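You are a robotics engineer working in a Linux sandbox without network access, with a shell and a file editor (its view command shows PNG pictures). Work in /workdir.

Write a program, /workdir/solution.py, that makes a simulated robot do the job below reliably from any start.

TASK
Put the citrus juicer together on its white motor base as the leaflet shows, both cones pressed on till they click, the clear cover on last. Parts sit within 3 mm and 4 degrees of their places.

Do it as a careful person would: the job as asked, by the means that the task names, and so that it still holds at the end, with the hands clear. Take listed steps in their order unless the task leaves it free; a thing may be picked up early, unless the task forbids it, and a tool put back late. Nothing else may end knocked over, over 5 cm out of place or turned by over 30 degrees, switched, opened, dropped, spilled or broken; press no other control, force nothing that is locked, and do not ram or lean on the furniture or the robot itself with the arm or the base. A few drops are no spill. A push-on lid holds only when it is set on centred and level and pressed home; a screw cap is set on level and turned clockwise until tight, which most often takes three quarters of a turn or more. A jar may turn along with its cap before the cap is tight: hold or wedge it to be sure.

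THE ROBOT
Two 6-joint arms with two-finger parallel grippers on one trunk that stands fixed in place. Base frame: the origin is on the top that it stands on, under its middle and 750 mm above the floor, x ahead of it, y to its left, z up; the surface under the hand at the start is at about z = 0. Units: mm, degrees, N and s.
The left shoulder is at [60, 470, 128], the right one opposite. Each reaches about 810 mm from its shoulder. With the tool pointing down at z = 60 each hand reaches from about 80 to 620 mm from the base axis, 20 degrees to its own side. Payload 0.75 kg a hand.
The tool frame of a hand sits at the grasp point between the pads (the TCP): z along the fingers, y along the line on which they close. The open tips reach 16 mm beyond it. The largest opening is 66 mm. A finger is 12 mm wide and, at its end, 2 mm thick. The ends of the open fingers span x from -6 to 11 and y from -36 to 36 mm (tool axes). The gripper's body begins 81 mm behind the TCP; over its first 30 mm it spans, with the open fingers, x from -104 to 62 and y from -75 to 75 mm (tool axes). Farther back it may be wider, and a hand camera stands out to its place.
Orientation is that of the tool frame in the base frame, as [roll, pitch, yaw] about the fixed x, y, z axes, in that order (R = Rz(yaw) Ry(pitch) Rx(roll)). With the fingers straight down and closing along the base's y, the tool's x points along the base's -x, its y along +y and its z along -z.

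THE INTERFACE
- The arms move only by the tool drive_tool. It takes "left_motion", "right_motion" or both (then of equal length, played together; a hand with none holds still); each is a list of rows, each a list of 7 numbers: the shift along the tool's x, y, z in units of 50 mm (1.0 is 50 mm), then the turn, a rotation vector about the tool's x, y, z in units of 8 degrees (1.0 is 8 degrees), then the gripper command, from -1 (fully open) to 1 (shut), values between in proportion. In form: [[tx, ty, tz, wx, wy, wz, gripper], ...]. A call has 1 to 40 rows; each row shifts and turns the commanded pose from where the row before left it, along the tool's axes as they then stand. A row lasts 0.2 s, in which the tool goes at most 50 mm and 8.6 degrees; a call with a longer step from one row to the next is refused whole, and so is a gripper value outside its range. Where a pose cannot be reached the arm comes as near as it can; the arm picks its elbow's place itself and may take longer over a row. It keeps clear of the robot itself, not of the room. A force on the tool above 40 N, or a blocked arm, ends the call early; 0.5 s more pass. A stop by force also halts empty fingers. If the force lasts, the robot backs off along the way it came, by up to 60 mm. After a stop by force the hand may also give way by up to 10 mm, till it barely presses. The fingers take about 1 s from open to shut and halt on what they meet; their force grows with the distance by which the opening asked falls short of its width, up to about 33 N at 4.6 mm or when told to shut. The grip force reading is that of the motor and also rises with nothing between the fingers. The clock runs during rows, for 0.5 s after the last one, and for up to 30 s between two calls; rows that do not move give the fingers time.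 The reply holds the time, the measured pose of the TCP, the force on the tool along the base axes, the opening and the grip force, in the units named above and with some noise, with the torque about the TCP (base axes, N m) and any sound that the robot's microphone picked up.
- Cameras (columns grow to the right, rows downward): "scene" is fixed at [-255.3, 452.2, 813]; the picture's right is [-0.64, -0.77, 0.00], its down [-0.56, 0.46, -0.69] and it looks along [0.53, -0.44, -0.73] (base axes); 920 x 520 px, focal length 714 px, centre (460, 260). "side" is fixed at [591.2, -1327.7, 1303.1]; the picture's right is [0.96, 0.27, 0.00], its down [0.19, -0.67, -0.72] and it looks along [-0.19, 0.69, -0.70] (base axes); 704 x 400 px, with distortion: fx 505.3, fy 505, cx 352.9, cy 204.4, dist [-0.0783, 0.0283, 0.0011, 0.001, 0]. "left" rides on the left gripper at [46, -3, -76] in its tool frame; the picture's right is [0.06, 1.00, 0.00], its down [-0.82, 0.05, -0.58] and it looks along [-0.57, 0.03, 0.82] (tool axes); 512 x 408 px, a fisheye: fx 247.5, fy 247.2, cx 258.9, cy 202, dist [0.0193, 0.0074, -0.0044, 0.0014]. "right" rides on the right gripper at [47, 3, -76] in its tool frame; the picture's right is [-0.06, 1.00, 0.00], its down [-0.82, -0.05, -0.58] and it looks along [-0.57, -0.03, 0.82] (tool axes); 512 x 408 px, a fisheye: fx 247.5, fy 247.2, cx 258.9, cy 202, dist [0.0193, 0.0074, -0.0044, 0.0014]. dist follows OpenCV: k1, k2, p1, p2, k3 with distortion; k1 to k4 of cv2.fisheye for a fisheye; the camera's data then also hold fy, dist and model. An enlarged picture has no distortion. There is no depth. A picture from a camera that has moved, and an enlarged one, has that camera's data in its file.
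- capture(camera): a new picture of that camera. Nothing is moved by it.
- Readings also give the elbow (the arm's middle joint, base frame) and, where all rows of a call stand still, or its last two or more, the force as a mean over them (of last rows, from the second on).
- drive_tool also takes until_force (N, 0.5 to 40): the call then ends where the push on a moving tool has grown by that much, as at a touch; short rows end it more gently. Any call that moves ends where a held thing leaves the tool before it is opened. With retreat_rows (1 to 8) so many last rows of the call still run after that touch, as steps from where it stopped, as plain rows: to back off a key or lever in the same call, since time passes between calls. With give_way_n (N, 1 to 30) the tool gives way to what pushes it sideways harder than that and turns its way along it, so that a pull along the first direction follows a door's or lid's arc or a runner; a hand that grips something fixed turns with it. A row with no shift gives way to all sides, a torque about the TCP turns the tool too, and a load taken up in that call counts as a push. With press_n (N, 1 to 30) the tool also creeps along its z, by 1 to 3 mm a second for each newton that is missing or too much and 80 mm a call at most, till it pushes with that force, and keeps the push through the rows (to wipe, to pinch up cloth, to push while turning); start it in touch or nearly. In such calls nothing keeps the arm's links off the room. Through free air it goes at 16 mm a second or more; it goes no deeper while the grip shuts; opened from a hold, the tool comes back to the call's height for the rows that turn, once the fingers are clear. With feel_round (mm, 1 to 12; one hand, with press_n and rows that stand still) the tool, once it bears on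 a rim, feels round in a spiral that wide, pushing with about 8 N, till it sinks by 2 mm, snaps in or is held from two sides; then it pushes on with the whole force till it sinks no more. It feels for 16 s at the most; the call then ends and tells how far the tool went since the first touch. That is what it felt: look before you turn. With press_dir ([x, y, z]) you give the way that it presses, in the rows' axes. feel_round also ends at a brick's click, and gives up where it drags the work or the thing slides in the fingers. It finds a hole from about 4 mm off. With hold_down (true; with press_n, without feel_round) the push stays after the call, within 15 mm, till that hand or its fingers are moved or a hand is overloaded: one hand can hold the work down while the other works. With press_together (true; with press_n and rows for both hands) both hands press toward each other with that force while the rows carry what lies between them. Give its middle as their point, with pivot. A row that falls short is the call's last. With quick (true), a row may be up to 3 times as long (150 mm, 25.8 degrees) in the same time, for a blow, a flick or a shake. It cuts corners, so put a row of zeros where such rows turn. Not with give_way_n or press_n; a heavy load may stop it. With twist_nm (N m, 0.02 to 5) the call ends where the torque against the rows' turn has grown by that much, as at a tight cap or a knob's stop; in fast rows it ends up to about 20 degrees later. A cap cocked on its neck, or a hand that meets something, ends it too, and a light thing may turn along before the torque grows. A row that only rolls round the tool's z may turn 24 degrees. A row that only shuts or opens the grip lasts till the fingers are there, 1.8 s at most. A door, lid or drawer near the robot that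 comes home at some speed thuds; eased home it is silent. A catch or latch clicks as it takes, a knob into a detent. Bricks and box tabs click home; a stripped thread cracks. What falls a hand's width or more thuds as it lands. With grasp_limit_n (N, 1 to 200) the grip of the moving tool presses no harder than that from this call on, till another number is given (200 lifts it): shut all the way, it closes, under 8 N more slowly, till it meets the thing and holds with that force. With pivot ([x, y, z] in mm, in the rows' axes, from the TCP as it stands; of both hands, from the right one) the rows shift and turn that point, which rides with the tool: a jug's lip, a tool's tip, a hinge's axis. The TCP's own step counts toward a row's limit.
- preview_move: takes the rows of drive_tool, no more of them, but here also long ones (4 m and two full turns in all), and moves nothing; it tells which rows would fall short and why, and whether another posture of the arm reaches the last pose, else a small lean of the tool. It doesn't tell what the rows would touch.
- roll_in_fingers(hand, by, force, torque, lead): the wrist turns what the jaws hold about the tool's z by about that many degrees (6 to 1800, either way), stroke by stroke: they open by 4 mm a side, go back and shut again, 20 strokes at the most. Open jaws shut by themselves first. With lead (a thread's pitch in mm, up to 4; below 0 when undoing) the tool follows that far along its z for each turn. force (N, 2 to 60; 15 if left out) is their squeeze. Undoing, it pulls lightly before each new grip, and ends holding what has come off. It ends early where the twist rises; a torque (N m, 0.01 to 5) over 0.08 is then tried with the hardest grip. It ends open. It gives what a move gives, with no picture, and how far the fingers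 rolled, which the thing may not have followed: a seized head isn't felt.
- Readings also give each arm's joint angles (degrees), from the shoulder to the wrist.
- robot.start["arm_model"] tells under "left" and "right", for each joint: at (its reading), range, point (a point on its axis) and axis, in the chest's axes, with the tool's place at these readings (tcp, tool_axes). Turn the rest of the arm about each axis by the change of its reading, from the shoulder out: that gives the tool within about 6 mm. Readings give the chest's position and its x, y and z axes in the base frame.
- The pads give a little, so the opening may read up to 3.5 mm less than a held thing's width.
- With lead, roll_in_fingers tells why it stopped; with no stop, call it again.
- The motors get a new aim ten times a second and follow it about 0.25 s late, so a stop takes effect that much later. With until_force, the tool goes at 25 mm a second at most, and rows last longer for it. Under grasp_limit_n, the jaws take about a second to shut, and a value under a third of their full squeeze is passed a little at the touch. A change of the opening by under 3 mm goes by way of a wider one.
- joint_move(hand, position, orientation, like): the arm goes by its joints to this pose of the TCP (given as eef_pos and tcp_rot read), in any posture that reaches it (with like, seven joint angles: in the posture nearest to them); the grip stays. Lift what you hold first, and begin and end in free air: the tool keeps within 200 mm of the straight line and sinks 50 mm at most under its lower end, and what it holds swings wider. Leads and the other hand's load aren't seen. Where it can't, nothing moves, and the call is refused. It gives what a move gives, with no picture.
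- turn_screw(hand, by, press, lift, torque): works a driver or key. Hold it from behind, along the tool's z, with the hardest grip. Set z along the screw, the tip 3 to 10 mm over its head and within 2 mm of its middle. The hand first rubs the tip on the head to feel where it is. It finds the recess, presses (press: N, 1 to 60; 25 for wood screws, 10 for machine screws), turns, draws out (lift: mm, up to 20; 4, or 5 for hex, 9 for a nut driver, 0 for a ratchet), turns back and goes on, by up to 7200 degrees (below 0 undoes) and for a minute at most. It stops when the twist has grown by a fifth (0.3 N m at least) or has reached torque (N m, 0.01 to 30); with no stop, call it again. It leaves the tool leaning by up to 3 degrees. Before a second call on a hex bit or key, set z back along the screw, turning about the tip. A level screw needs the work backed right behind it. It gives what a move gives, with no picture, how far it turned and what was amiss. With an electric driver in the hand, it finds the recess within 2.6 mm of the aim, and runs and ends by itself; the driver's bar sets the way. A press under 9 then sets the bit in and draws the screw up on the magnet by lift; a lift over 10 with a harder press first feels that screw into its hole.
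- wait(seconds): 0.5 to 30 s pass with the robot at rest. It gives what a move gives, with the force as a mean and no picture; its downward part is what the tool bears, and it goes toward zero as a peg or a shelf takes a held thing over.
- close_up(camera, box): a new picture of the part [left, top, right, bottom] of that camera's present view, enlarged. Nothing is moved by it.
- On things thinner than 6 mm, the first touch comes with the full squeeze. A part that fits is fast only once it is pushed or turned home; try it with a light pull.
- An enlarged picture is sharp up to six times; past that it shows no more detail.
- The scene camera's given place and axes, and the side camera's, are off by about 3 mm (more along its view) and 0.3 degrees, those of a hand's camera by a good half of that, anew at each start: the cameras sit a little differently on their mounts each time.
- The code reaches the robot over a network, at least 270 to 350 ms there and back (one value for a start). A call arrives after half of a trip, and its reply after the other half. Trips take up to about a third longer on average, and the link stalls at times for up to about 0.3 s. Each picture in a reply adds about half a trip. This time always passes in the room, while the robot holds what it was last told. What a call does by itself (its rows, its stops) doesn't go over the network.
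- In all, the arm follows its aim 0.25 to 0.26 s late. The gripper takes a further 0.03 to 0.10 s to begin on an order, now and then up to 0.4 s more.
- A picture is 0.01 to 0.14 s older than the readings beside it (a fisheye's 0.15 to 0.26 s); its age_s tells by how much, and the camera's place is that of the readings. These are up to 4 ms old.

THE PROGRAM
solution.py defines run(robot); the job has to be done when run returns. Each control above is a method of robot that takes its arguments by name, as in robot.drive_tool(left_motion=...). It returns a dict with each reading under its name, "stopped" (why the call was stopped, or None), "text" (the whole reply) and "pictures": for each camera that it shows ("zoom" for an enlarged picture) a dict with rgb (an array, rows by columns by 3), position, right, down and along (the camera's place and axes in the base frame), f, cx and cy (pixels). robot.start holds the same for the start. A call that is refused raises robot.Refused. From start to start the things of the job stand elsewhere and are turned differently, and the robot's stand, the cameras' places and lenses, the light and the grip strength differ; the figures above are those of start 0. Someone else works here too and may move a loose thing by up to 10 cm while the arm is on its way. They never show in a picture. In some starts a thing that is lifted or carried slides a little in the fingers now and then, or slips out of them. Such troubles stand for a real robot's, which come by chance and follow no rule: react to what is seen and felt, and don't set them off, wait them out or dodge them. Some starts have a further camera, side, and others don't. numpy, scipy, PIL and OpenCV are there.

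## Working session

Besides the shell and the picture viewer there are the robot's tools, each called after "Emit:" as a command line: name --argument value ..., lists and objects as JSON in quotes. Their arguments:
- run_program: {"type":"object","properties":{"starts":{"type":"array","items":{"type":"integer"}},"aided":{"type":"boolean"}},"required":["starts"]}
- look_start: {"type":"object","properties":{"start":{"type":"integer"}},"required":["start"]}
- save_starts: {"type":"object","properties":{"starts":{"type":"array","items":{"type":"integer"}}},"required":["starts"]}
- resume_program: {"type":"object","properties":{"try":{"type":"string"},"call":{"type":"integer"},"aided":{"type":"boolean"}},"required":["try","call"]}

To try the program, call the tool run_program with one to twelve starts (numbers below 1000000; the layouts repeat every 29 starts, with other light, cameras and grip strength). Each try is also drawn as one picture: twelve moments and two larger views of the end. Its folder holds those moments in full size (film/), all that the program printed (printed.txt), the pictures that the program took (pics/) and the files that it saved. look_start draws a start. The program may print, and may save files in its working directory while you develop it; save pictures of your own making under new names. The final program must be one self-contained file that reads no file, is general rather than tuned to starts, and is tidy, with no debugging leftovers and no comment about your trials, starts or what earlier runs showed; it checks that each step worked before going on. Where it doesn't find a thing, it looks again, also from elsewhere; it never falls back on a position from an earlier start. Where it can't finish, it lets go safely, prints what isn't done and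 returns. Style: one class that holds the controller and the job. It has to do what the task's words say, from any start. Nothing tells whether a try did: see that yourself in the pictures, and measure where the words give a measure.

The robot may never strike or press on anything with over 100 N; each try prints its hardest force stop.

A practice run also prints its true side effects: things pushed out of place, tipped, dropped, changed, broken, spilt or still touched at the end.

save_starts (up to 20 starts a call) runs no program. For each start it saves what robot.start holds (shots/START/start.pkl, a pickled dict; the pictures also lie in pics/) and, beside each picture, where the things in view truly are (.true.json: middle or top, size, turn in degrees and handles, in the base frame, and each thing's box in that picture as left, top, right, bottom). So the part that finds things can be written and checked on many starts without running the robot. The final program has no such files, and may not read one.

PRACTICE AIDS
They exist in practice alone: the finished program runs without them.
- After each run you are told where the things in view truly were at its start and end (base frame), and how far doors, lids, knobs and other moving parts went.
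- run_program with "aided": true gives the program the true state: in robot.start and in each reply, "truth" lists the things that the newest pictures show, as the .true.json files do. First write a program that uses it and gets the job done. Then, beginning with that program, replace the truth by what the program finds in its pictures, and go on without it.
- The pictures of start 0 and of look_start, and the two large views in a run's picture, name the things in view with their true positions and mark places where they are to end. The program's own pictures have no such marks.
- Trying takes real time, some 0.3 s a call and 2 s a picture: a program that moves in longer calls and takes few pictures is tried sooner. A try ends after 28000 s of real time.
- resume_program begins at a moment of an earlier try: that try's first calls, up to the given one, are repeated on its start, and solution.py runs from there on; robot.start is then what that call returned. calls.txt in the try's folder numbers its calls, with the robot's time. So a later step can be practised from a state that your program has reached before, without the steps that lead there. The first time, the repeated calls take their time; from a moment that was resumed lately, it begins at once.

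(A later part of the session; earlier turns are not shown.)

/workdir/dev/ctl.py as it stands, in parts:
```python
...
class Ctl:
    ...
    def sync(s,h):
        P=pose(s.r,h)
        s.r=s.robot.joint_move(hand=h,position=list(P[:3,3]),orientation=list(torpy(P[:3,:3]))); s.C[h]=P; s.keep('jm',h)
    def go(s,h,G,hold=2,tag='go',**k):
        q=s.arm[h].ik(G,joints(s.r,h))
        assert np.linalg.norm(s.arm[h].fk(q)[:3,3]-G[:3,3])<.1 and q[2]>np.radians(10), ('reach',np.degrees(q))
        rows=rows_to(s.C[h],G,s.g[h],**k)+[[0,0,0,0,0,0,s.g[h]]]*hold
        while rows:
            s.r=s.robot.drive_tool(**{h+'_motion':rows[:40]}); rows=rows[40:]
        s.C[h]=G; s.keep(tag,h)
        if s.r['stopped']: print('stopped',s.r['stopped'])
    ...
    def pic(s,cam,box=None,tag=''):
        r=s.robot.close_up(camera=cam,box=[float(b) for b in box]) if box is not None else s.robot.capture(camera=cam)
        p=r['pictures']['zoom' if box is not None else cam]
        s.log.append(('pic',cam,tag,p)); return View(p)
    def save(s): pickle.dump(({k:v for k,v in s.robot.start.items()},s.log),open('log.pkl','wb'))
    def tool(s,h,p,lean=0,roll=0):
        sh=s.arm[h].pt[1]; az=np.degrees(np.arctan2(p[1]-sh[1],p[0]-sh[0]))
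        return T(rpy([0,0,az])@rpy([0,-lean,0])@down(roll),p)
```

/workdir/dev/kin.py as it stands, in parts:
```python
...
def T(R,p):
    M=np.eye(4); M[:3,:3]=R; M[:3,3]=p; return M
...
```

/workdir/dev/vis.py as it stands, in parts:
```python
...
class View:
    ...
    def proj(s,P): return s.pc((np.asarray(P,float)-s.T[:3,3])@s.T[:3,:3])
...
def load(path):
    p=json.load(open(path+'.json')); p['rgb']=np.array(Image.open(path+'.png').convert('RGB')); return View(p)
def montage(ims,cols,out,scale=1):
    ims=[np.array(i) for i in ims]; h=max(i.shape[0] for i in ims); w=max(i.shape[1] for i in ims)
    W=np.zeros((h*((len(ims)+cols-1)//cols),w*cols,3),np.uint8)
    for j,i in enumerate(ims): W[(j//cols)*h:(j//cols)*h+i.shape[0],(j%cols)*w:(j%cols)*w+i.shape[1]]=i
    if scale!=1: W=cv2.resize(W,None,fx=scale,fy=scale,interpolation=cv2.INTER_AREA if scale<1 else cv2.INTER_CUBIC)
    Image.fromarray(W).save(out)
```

View /workdir/pics/b.png

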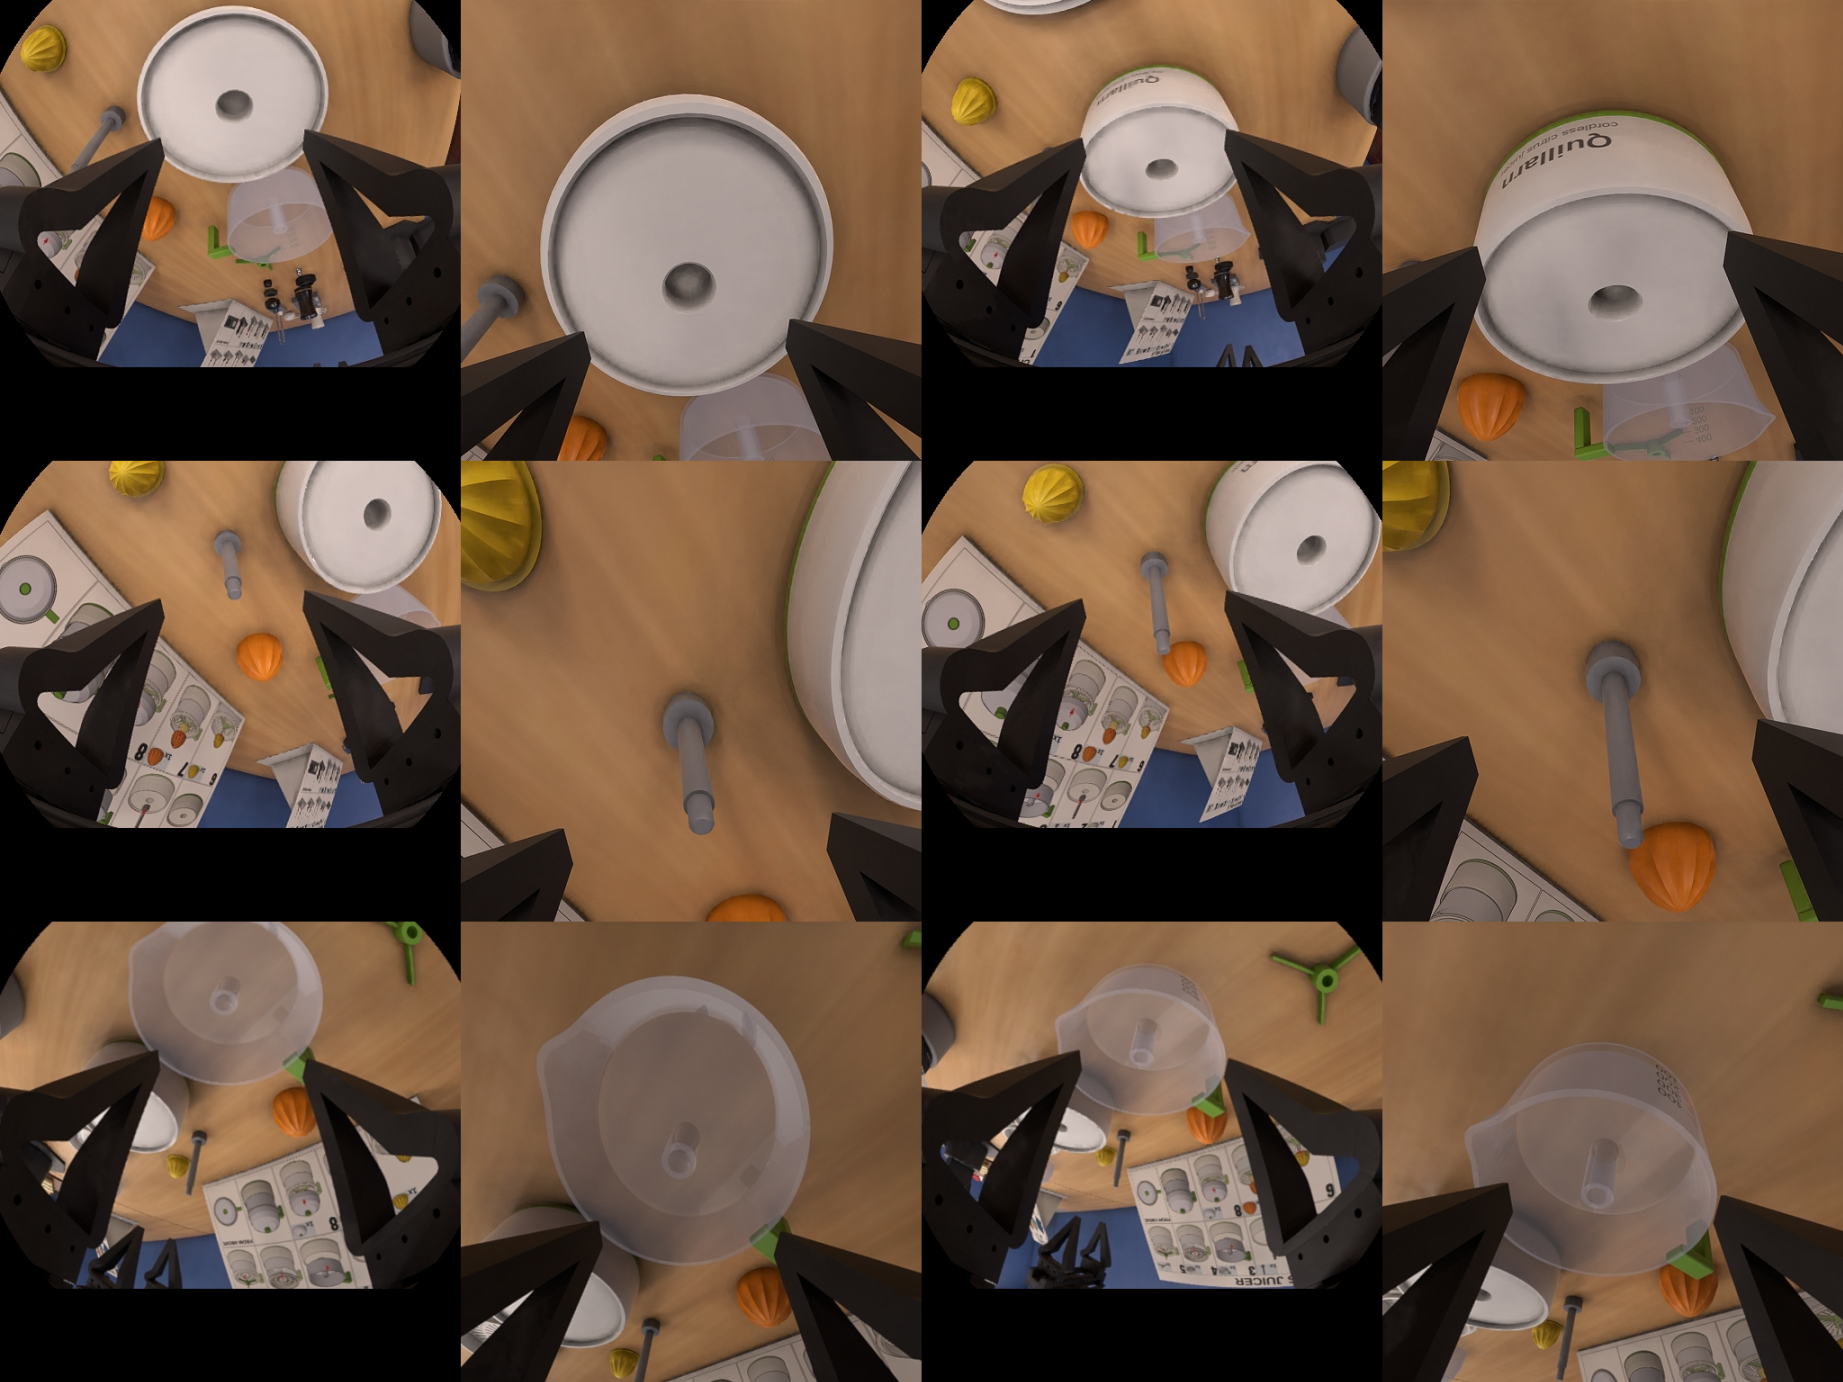

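View /workdir/pics/a.png

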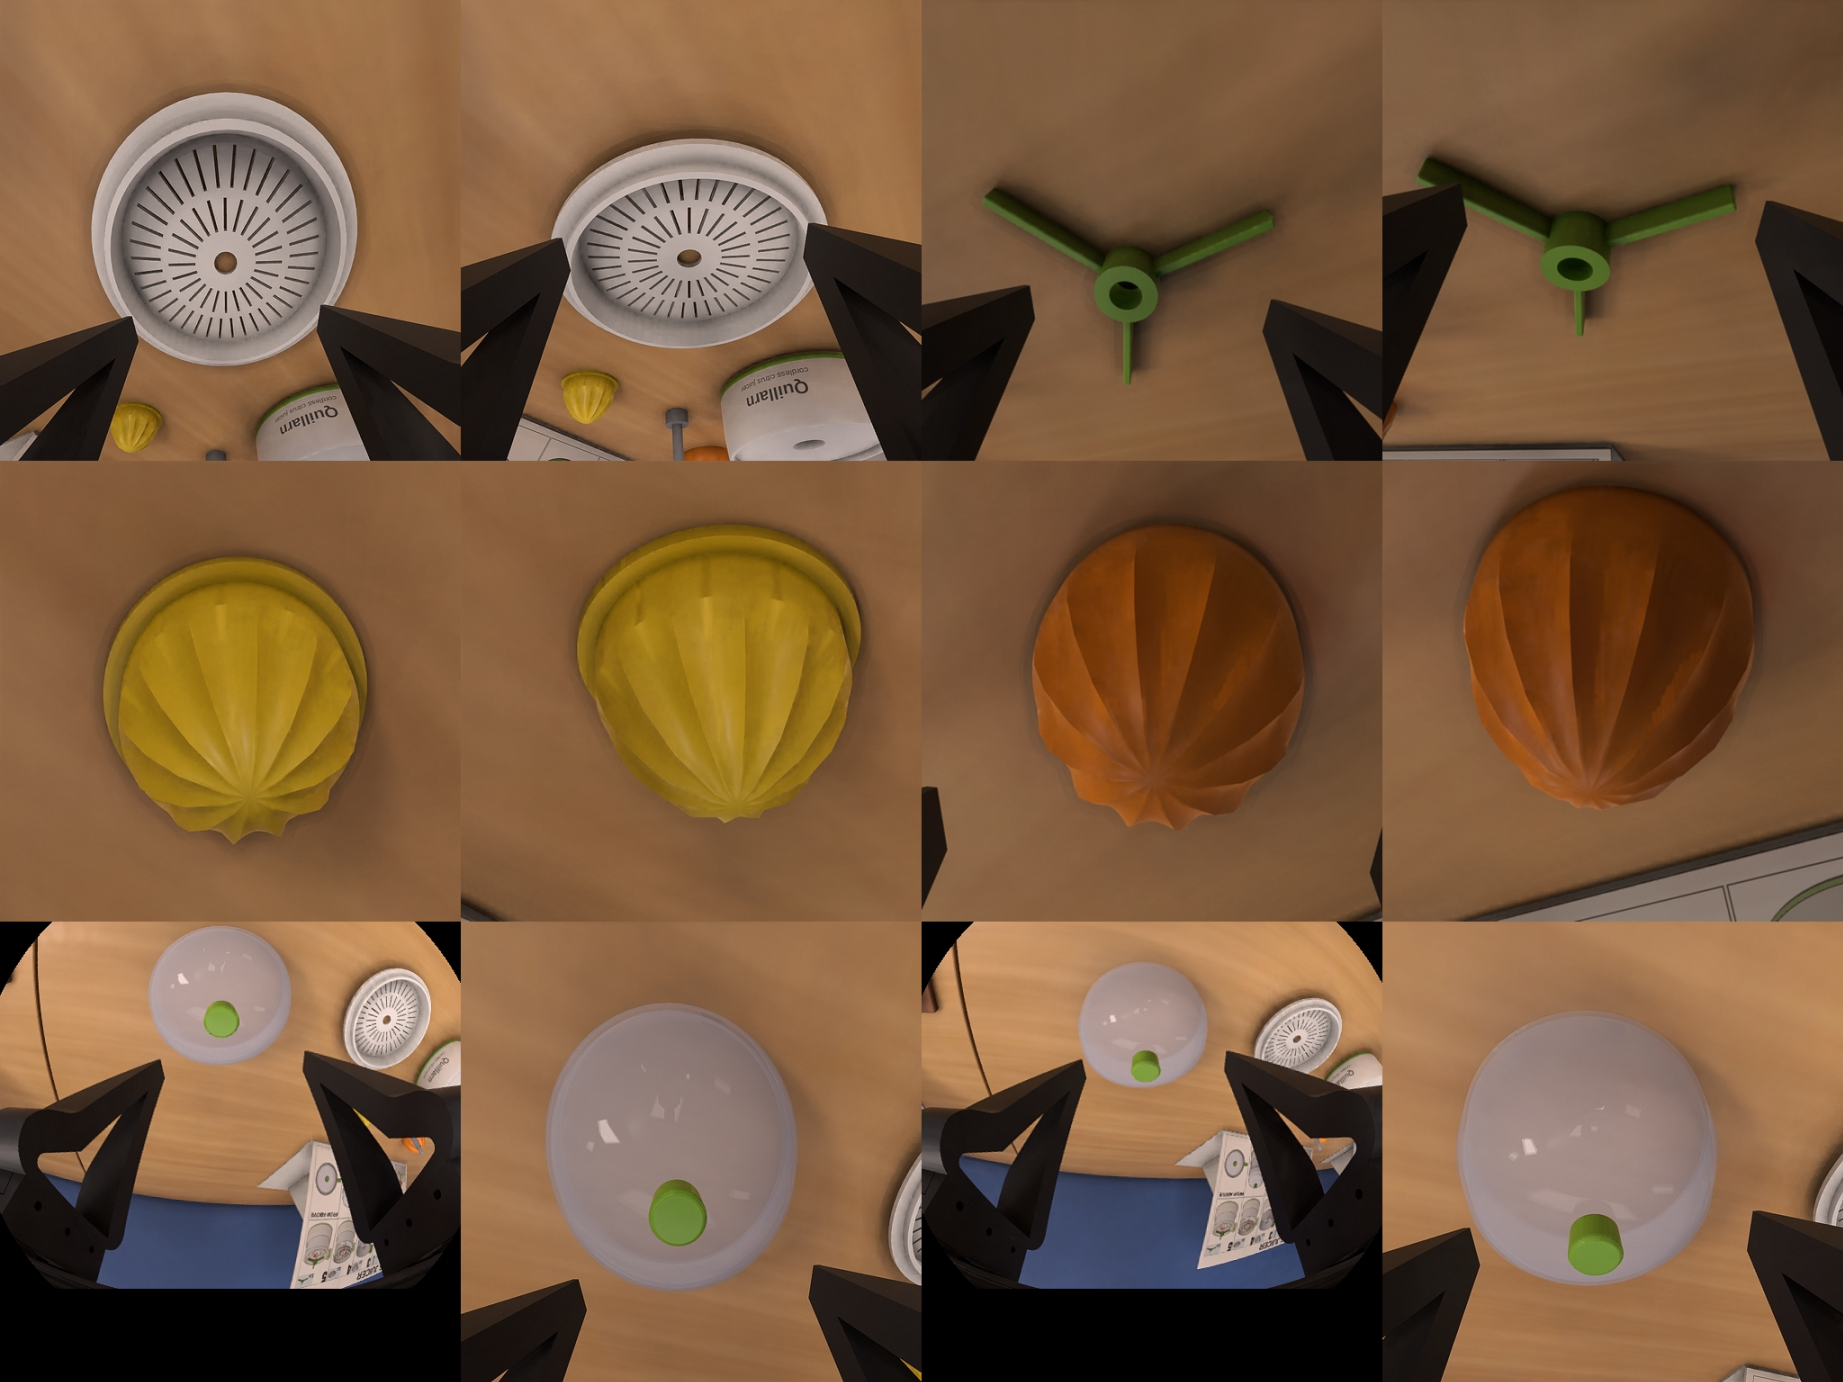

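```bash
cd /workdir; cat > solution.py <<'EOF'
import sys, pickle; sys.path.insert(0,'/workdir/dev')
from ctl import *
def run(robot):
    c=Ctl(robot); tr={t['name']:t for t in robot.start['truth']}
    c.sync('left'); c.sync('right')
    c.go('left',c.tool('left',[300,440,300],10)); c.go('right',c.tool('right',[300,-440,300],10))
    names=['juicer motor base','drive spindle','juicer jug','pulp strainer','pulp sweep','small juicing cone','large juicing cone','juicer cover']
    for cam in ('scene',):
      sc=View(robot.start['pictures'][cam])
      for n in names:
        p=np.array(tr[n]['centre']); uv=sc.proj(p); d=np.linalg.norm(p-sc.T[:3,3]); w=sc.f*max(tr[n]['size'])*.55/d
        c.pic(cam,[uv[0]-w,uv[1]-w,uv[0]+w,uv[1]+w],tag=n)
    c.save()
EOF
```

```text
(no output)
```

Emit:
run_program --starts '[5,17,12]' --aided true

```text
start 5: the program ran to its end; ended at 13 s after 12 calls; force stops 0; side effects: none; picture: runs/007_start5/film.png
truly, at the start (base frame, mm): juicer motor base middle [199.0, -58.0, 29.0], turned -88.0 degrees; drive spindle middle [305.0, -62.0, 48.0], turned 78.0 degrees; juicer jug middle [240.0, 108.0, 30.0], turned 175.0 degrees; pulp strainer middle [232.0, -216.0, 11.0], turned 88.0 degrees; pulp sweep middle [146.0, 277.0, 8.0], turned 106.0 degrees; juicer cover middle [335.0, -416.0, 40.0], turned 110.0 degrees; small juicing cone middle [367.0, -64.0, 17.0], turned -71.0 degrees; large juicing cone middle [366.0, 21.0, 24.0], turned 76.0 degrees; leaflet middle [553.0, 10.0, 133.0], turned -101.0 degrees; pepper mill knob middle [298.0, 390.0, 9.0], turned 90.0 degrees; mill spring middle [218.0, 370.0, 8.0], turned 90.0 degrees; pepper grinder ring middle [313.0, 465.0, 7.0], turned 90.0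 degrees; pepper mill foot middle [213.0, 443.0, 10.0], turned 90.0 degrees; pepper mill body middle [233.0, 530.0, 44.0], turned 90.0 degrees; pepper mill head middle [333.0, 553.0, 17.0], turned -90.0 degrees
truly, at the end (base frame, mm): juicer motor base middle [199.0, -58.0, 29.0], turned -88.0 degrees; drive spindle middle [305.0, -62.0, 48.0], turned 78.0 degrees; juicer jug middle [240.0, 108.0, 30.0], turned 175.0 degrees; pulp strainer middle [232.0, -216.0, 11.0], turned 88.0 degrees; pulp sweep middle [146.0, 277.0, 8.0], turned 106.0 degrees; juicer cover middle [335.0, -416.0, 40.0], turned 110.0 degrees; small juicing cone middle [367.0, -64.0, 17.0], turned -71.0 degrees; large juicing cone middle [366.0, 21.0, 24.0], turned 76.0 degrees; pepper mill body middle [233.0, 530.0, 44.0], turned 90.0 degrees; pepper grinder ring middle [313.0, 465.0, 7.0], turned 90.0 degrees; pepper mill knob middle [298.0, 390.0, 9.0], turned 90.0 degrees; pepper mill head middle [333.0, 553.0, 17.0], turned -90.0 degrees; pepper mill foot middle [213.0, 443.0, 10.0], turned 90.0 degrees; mill spring middle [218.0, 370.0, 8.0], turned 90.0 degrees; pepper grinder shaft middle [348.0, 645.0, 69.0], turned -90.0 degrees; salt grinder shaft middle [348.0, 705.0, 69.0], turned -90.0 degrees

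start 17: the program ran to its end; ended at 13 s after 12 calls; force stops 0; side effects: none; picture: runs/007_start17/film.png
truly, at the start (base frame, mm): juicer motor base middle [243.0, -45.0, 29.0], turned -90.0 degrees; drive spindle middle [358.0, -28.0, 48.0], turned 88.0 degrees; juicer jug middle [269.0, 149.0, 30.0], turned -172.0 degrees; pulp strainer middle [220.0, -211.0, 11.0], turned 94.0 degrees; pulp sweep middle [187.0, 305.0, 8.0], turned 88.0 degrees; juicer cover middle [332.0, -391.0, 40.0], turned 141.0 degrees; small juicing cone middle [347.0, -157.0, 17.0], turned 83.0 degrees; large juicing cone middle [366.0, 31.0, 24.0], turned 93.0 degrees; leaflet middle [540.0, -38.0, 133.0], turned -98.0 degrees; mill spring middle [218.0, 370.0, 8.0], turned 90.0 degrees; pepper mill knob middle [298.0, 390.0, 9.0], turned 90.0 degrees; pepper mill foot middle [213.0, 443.0, 10.0], turned 90.0 degrees; pepper grinder ring middle [313.0, 465.0, 7.0], turned 90.0 degrees; pepper mill body middle [233.0, 530.0, 44.0], turned 90.0 degrees; pepper mill head middle [333.0, 553.0, 17.0], turned -90.0 degrees
truly, at the end (base frame, mm): juicer motor base middle [243.0, -45.0, 29.0], turned -90.0 degrees; drive spindle middle [358.0, -28.0, 48.0], turned 88.0 degrees; juicer jug middle [269.0, 149.0, 30.0], turned -172.0 degrees; pulp strainer middle [220.0, -211.0, 11.0], turned 94.0 degrees; pulp sweep middle [187.0, 305.0, 8.0], turned 88.0 degrees; juicer cover middle [332.0, -391.0, 40.0], turned 141.0 degrees; small juicing cone middle [347.0, -157.0, 17.0], turned 83.0 degrees; large juicing cone middle [366.0, 31.0, 24.0], turned 93.0 degrees; pepper mill body middle [233.0, 530.0, 44.0], turned 90.0 degrees; pepper grinder ring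 middle [313.0, 465.0, 7.0], turned 90.0 degrees; pepper mill knob middle [298.0, 390.0, 9.0], turned 90.0 degrees; pepper mill foot middle [213.0, 443.0, 10.0], turned 90.0 degrees; pepper mill head middle [333.0, 553.0, 17.0], turned -90.0 degrees; mill spring middle [218.0, 370.0, 8.0], turned 90.0 degrees; pepper grinder shaft middle [348.0, 645.0, 69.0], turned -90.0 degrees; salt grinder shaft middle [348.0, 705.0, 69.0], turned -90.0 degrees

start 12: the program ran to its end; ended at 13 s after 12 calls; force stops 0; side effects: none; picture: runs/007_start12/film.png
truly, at the start (base frame, mm): juicer motor base middle [204.0, -60.0, 29.0], turned -175.0 degrees; drive spindle middle [326.0, -53.0, 48.0], turned 105.0 degrees; juicer jug middle [304.0, 139.0, 30.0], turned -172.0 degrees; pulp strainer middle [183.0, -222.0, 11.0], turned 95.0 degrees; pulp sweep middle [295.0, 286.0, 8.0], turned 174.0 degrees; juicer cover middle [295.0, -457.0, 40.0], turned 128.0 degrees; small juicing cone middle [364.0, -168.0, 17.0], turned 5.0 degrees; large juicing cone middle [365.0, 16.0, 24.0], turned 103.0 degrees; leaflet middle [528.0, -158.0, 133.0], turned -91.0 degrees; pepper mill knob middle [298.0, 390.0, 9.0], turned 90.0 degrees; mill spring middle [218.0, 370.0, 8.0], turned 90.0 degrees; pepper mill foot middle [213.0, 443.0, 10.0], turned 90.0 degrees; pepper grinder ring middle [313.0, 465.0, 7.0], turned 90.0 degrees; pepper mill body middle [233.0, 530.0, 44.0], turned 90.0 degrees
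truly, at the end (base frame, mm): juicer motor base middle [204.0, -60.0, 29.0], turned -175.0 degrees; drive spindle middle [326.0, -53.0, 48.0], turned 105.0 degrees; juicer jug middle [304.0, 139.0, 30.0], turned -172.0 degrees; pulp strainer middle [183.0, -222.0, 11.0], turned 95.0 degrees; pulp sweep middle [295.0, 286.0, 8.0], turned 174.0 degrees; juicer cover middle [295.0, -457.0, 40.0], turned 128.0 degrees; small juicing cone middle [364.0, -168.0, 17.0], turned 5.0 degrees; large juicing cone middle [365.0, 16.0, 24.0], turned 103.0 degrees; pepper mill body middle [233.0, 530.0, 44.0], turned 90.0 degrees; pepper grinder ring middle [313.0, 465.0, 7.0], turned 90.0 degrees; pepper mill knob middle [298.0, 390.0, 9.0], turned 90.0 degrees; pepper mill foot middle [213.0, 443.0, 10.0], turned 90.0 degrees; pepper mill head middle [333.0, 553.0, 17.0], turned -90.0 degrees; mill spring middle [218.0, 370.0, 8.0], turned 90.0 degrees; pepper grinder shaft middle [348.0, 645.0, 69.0], turned -90.0 degrees; salt grinder shaft middle [348.0, 705.0, 69.0], turned -90.0 degrees
```

```bash
cd /workdir; cat > dev/rect.py <<'EOF'
import sys,pickle; sys.path.insert(0,'/workdir/dev')
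from vis import *
def rectify(v,p,R,z0,z1,s):
    d=np.array([p[0],p[1],0])-v.T[:3,3]; el=np.degrees(np.arctan2(-d[2],np.hypot(d[0],d[1]))); d[2]=0; d/=np.linalg.norm(d); e=np.array([d[1],-d[0],0])
    u=np.arange(-R,R,1/s); z=np.arange(z1,z0,-1/s)
    P=np.array([p[0],p[1],0])+u[None,:,None]*e+z[:,None,None]*np.array([0,0,1.])
    m=v.proj(P).astype(np.float32)-.5
    im=cv2.remap(v.rgb,m[...,0],m[...,1],cv2.INTER_CUBIC)
    for k in range(int(z0)//10*10,int(z1)+1,10):
        y=int((z1-k)*s); cv2.line(im,(0,y),(12,y),(0,0,255),1); cv2.putText(im,str(k),(14,y+4),0,.4,(0,0,255))
    for k in range(-int(R)//10*10,int(R)+1,10):
        x=int((k+R)*s); cv2.line(im,(x,0),(x,12),(0,0,255),1)
    return im,el
if __name__=='__main__':
  ims=[]
  for run,n,R,z0,z1,s in eval(sys.argv[1]):
    st,log=pickle.load(open(f'runs/{run}/log.pkl','rb')); tr={t['name']:t for t in st['truth']}
    l=[l for l in log if l[0]=='pic' and n in l[2]][0]
    im,el=rectify(View(l[3]),tr[l[2]]['centre'],R,z0,z1,s); print(n,el); ims.append(im)
  montage(ims,int(sys.argv[2]),'pics/a.png')
EOF
python3 dev/rect.py "[('007_start5','spindle',20,-15,105,8),('007_start17','spindle',20,-15,105,8),('007_start5','small',30,-25,45,10),('007_start17','large',34,-25,55,10)]" 4; python3 - <<'EOF'
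import sys; sys.path.insert(0,'/workdir/dev')
from rect import *
ims=[]
def g(run,n,R,z0,z1,s):
    st,log=pickle.load(open(f'runs/{run}/log.pkl','rb')); tr={t['name']:t for t in st['truth']}
    l=[l for l in log if l[0]=='pic' and n in l[2]][0]
    im,el=rectify(View(l[3]),tr[l[2]]['centre'],R,z0,z1,s); print(n,el); return im
a=g('007_start5','spindle',20,-15,105,8); b=g('007_start17','spindle',20,-15,105,8)
c=g('007_start5','small',35,-25,45,8); d=g('007_start17','large',35,-25,55,8); e=g('007_start5','sweep',35,-15,25,8); f=g('007_start5','large',35,-25,55,8)
W=np.zeros((960,1760,3),np.uint8); W[:960,:320]=a; W[:960,320:640]=b; W[:560,640:1200]=c; W[:640,1200:]=d; W[640:960,640:1200]=e
Image.fromarray(W).save('pics/a.png')
montage([g('007_start17','jug',95,-55,115,4.6),g('007_start5','jug',95,-55,115,4.6),g('007_start17','strainer',75,-55,85,5.5),g('007_start17','cover',75,-55,105,4.8)],2,'pics/b.png')
EOF
```

```text
spindle 34.86291401632472
spindle 39.54179252695842
small 33.564491613042264
large 37.606064215647805
spindle 34.86291401632472
spindle 39.54179252695842
small 33.564491613042264
large 37.606064215647805
sweep 30.67346977928668
large 32.15615282619709
jug 34.11024363058966
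jug 32.76836457089732
strainer 46.131719797043914
cover 55.87154531583652
```

View /workdir/pics/a.png

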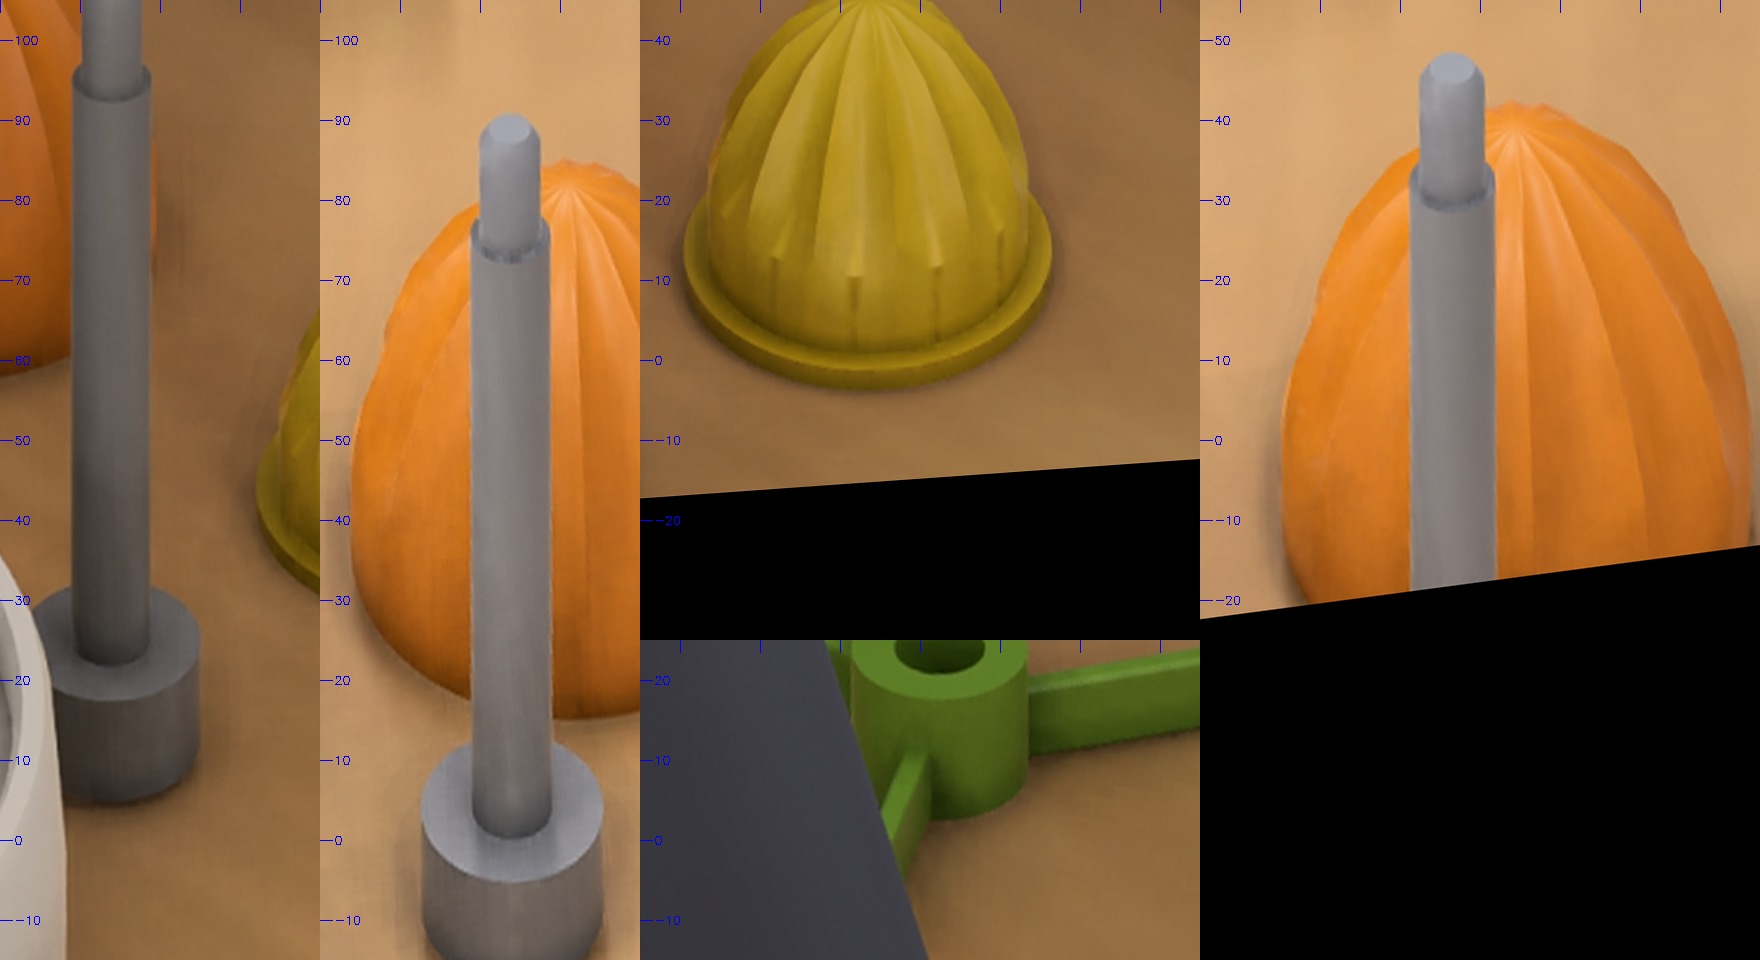

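View /workdir/pics/b.png

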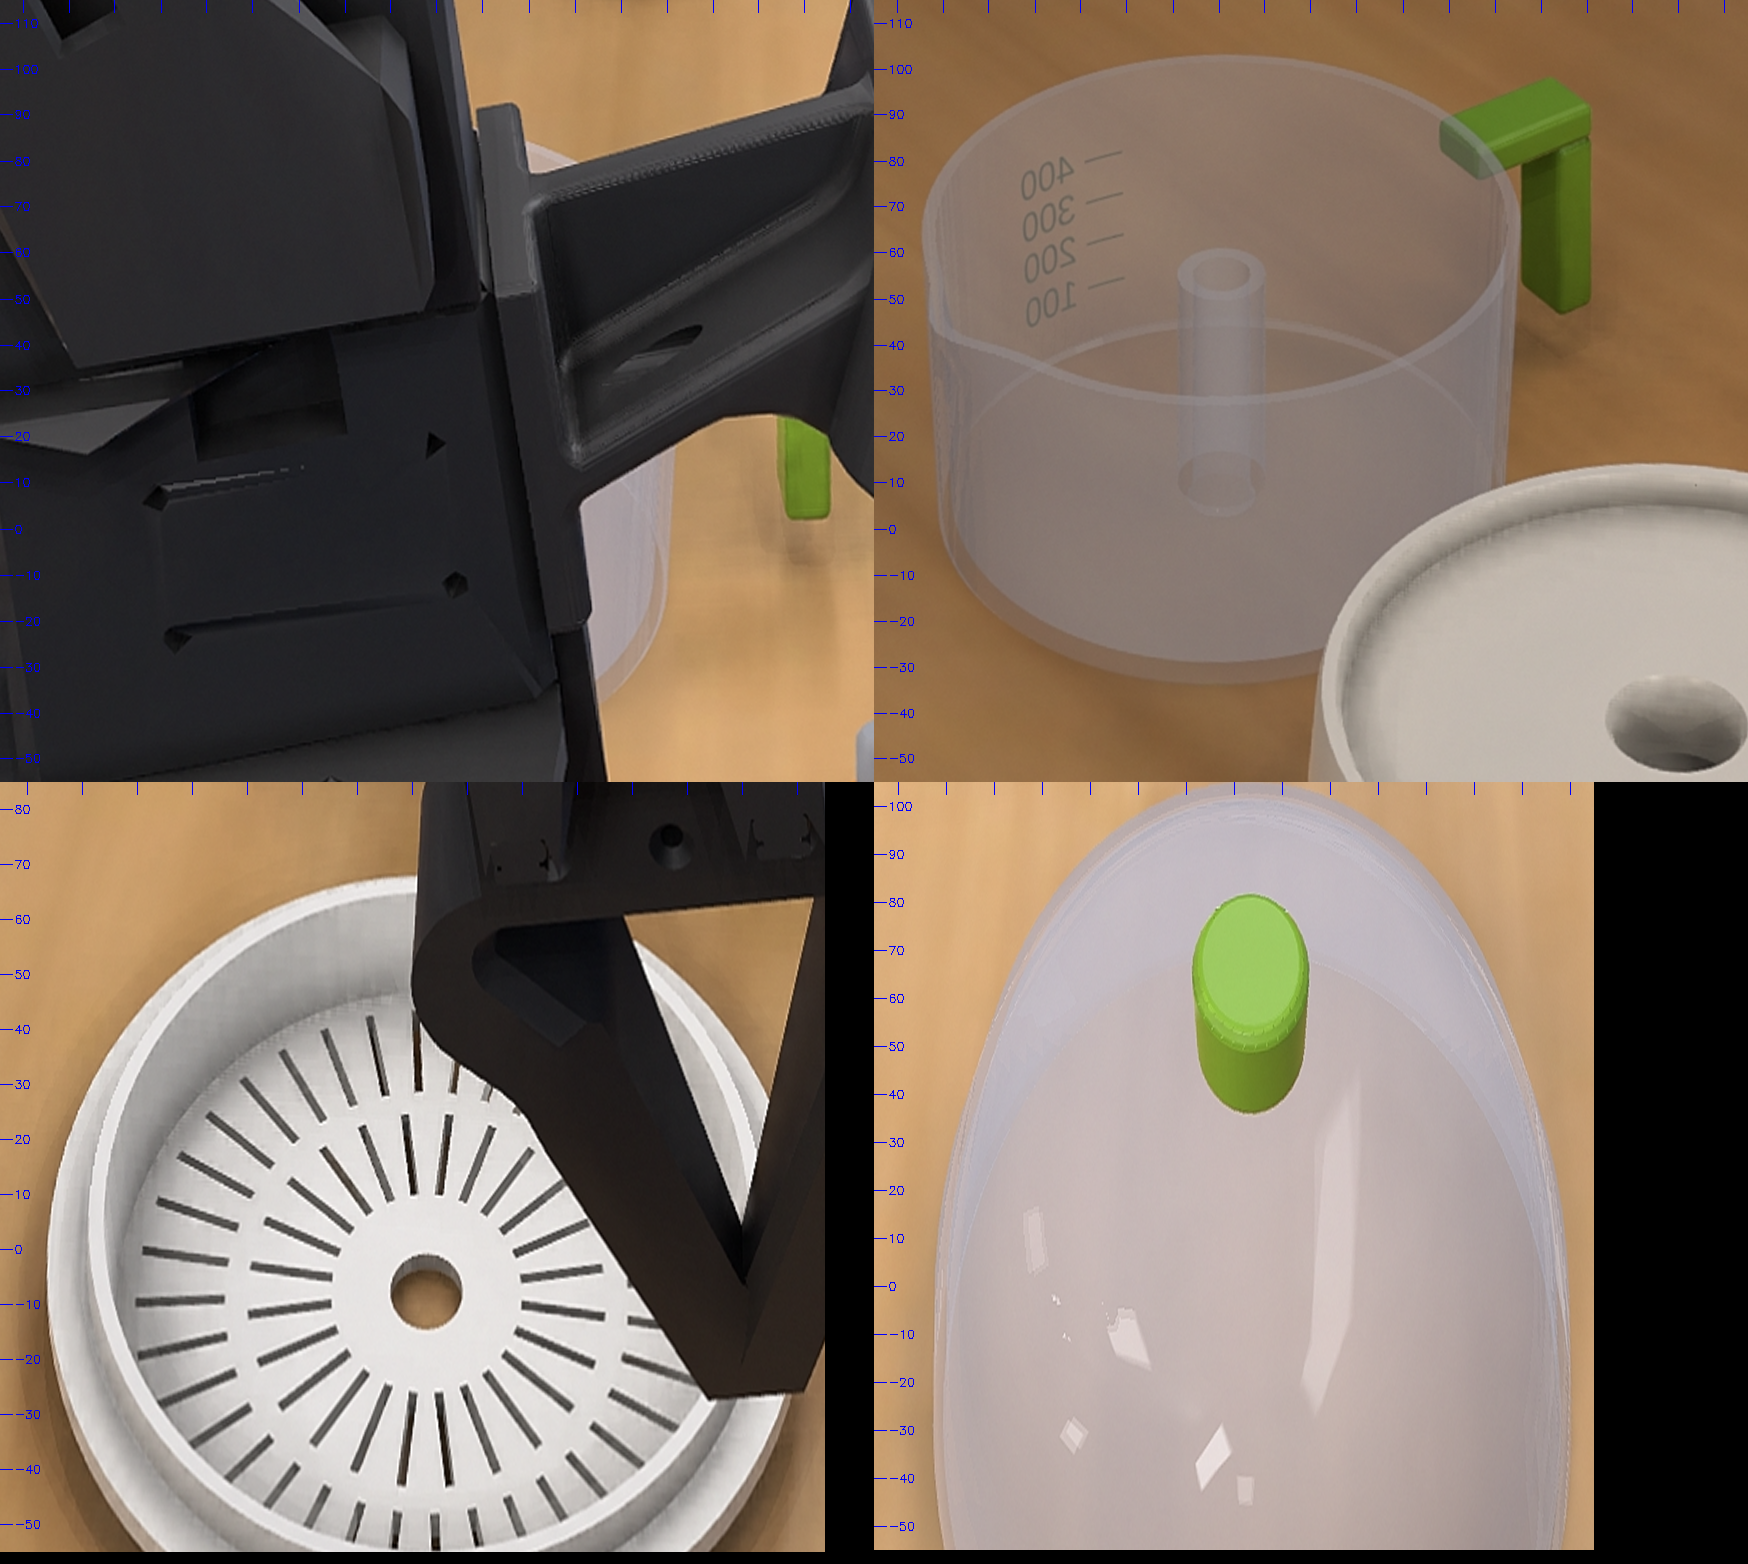

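```bash
cd /workdir; python3 - <<'EOF'
import sys; sys.path.insert(0,'/workdir/dev')
from rect import *
def g(run,n,R,z0,z1,s):
    st,log=pickle.load(open(f'runs/{run}/log.pkl','rb')); tr={t['name']:t for t in st['truth']}
    l=[l for l in log if l[0]=='pic' and n in l[2]][0]
    im,el=rectify(View(l[3]),tr[l[2]]['centre'],R,z0,z1,s); print(n,el); return im
montage([g('007_start12','base',80,-55,105,4.5),g('007_start5','strainer',80,-45,85,5.),g('007_start12','cover',75,-45,95,5),g('007_start12','large',40,-25,55,9)],2,'pics/b.png')
EOF
```

```text
base 38.89284343828605
strainer 39.811922539047885
cover 28.809817302347774
large 36.66967453111186
```

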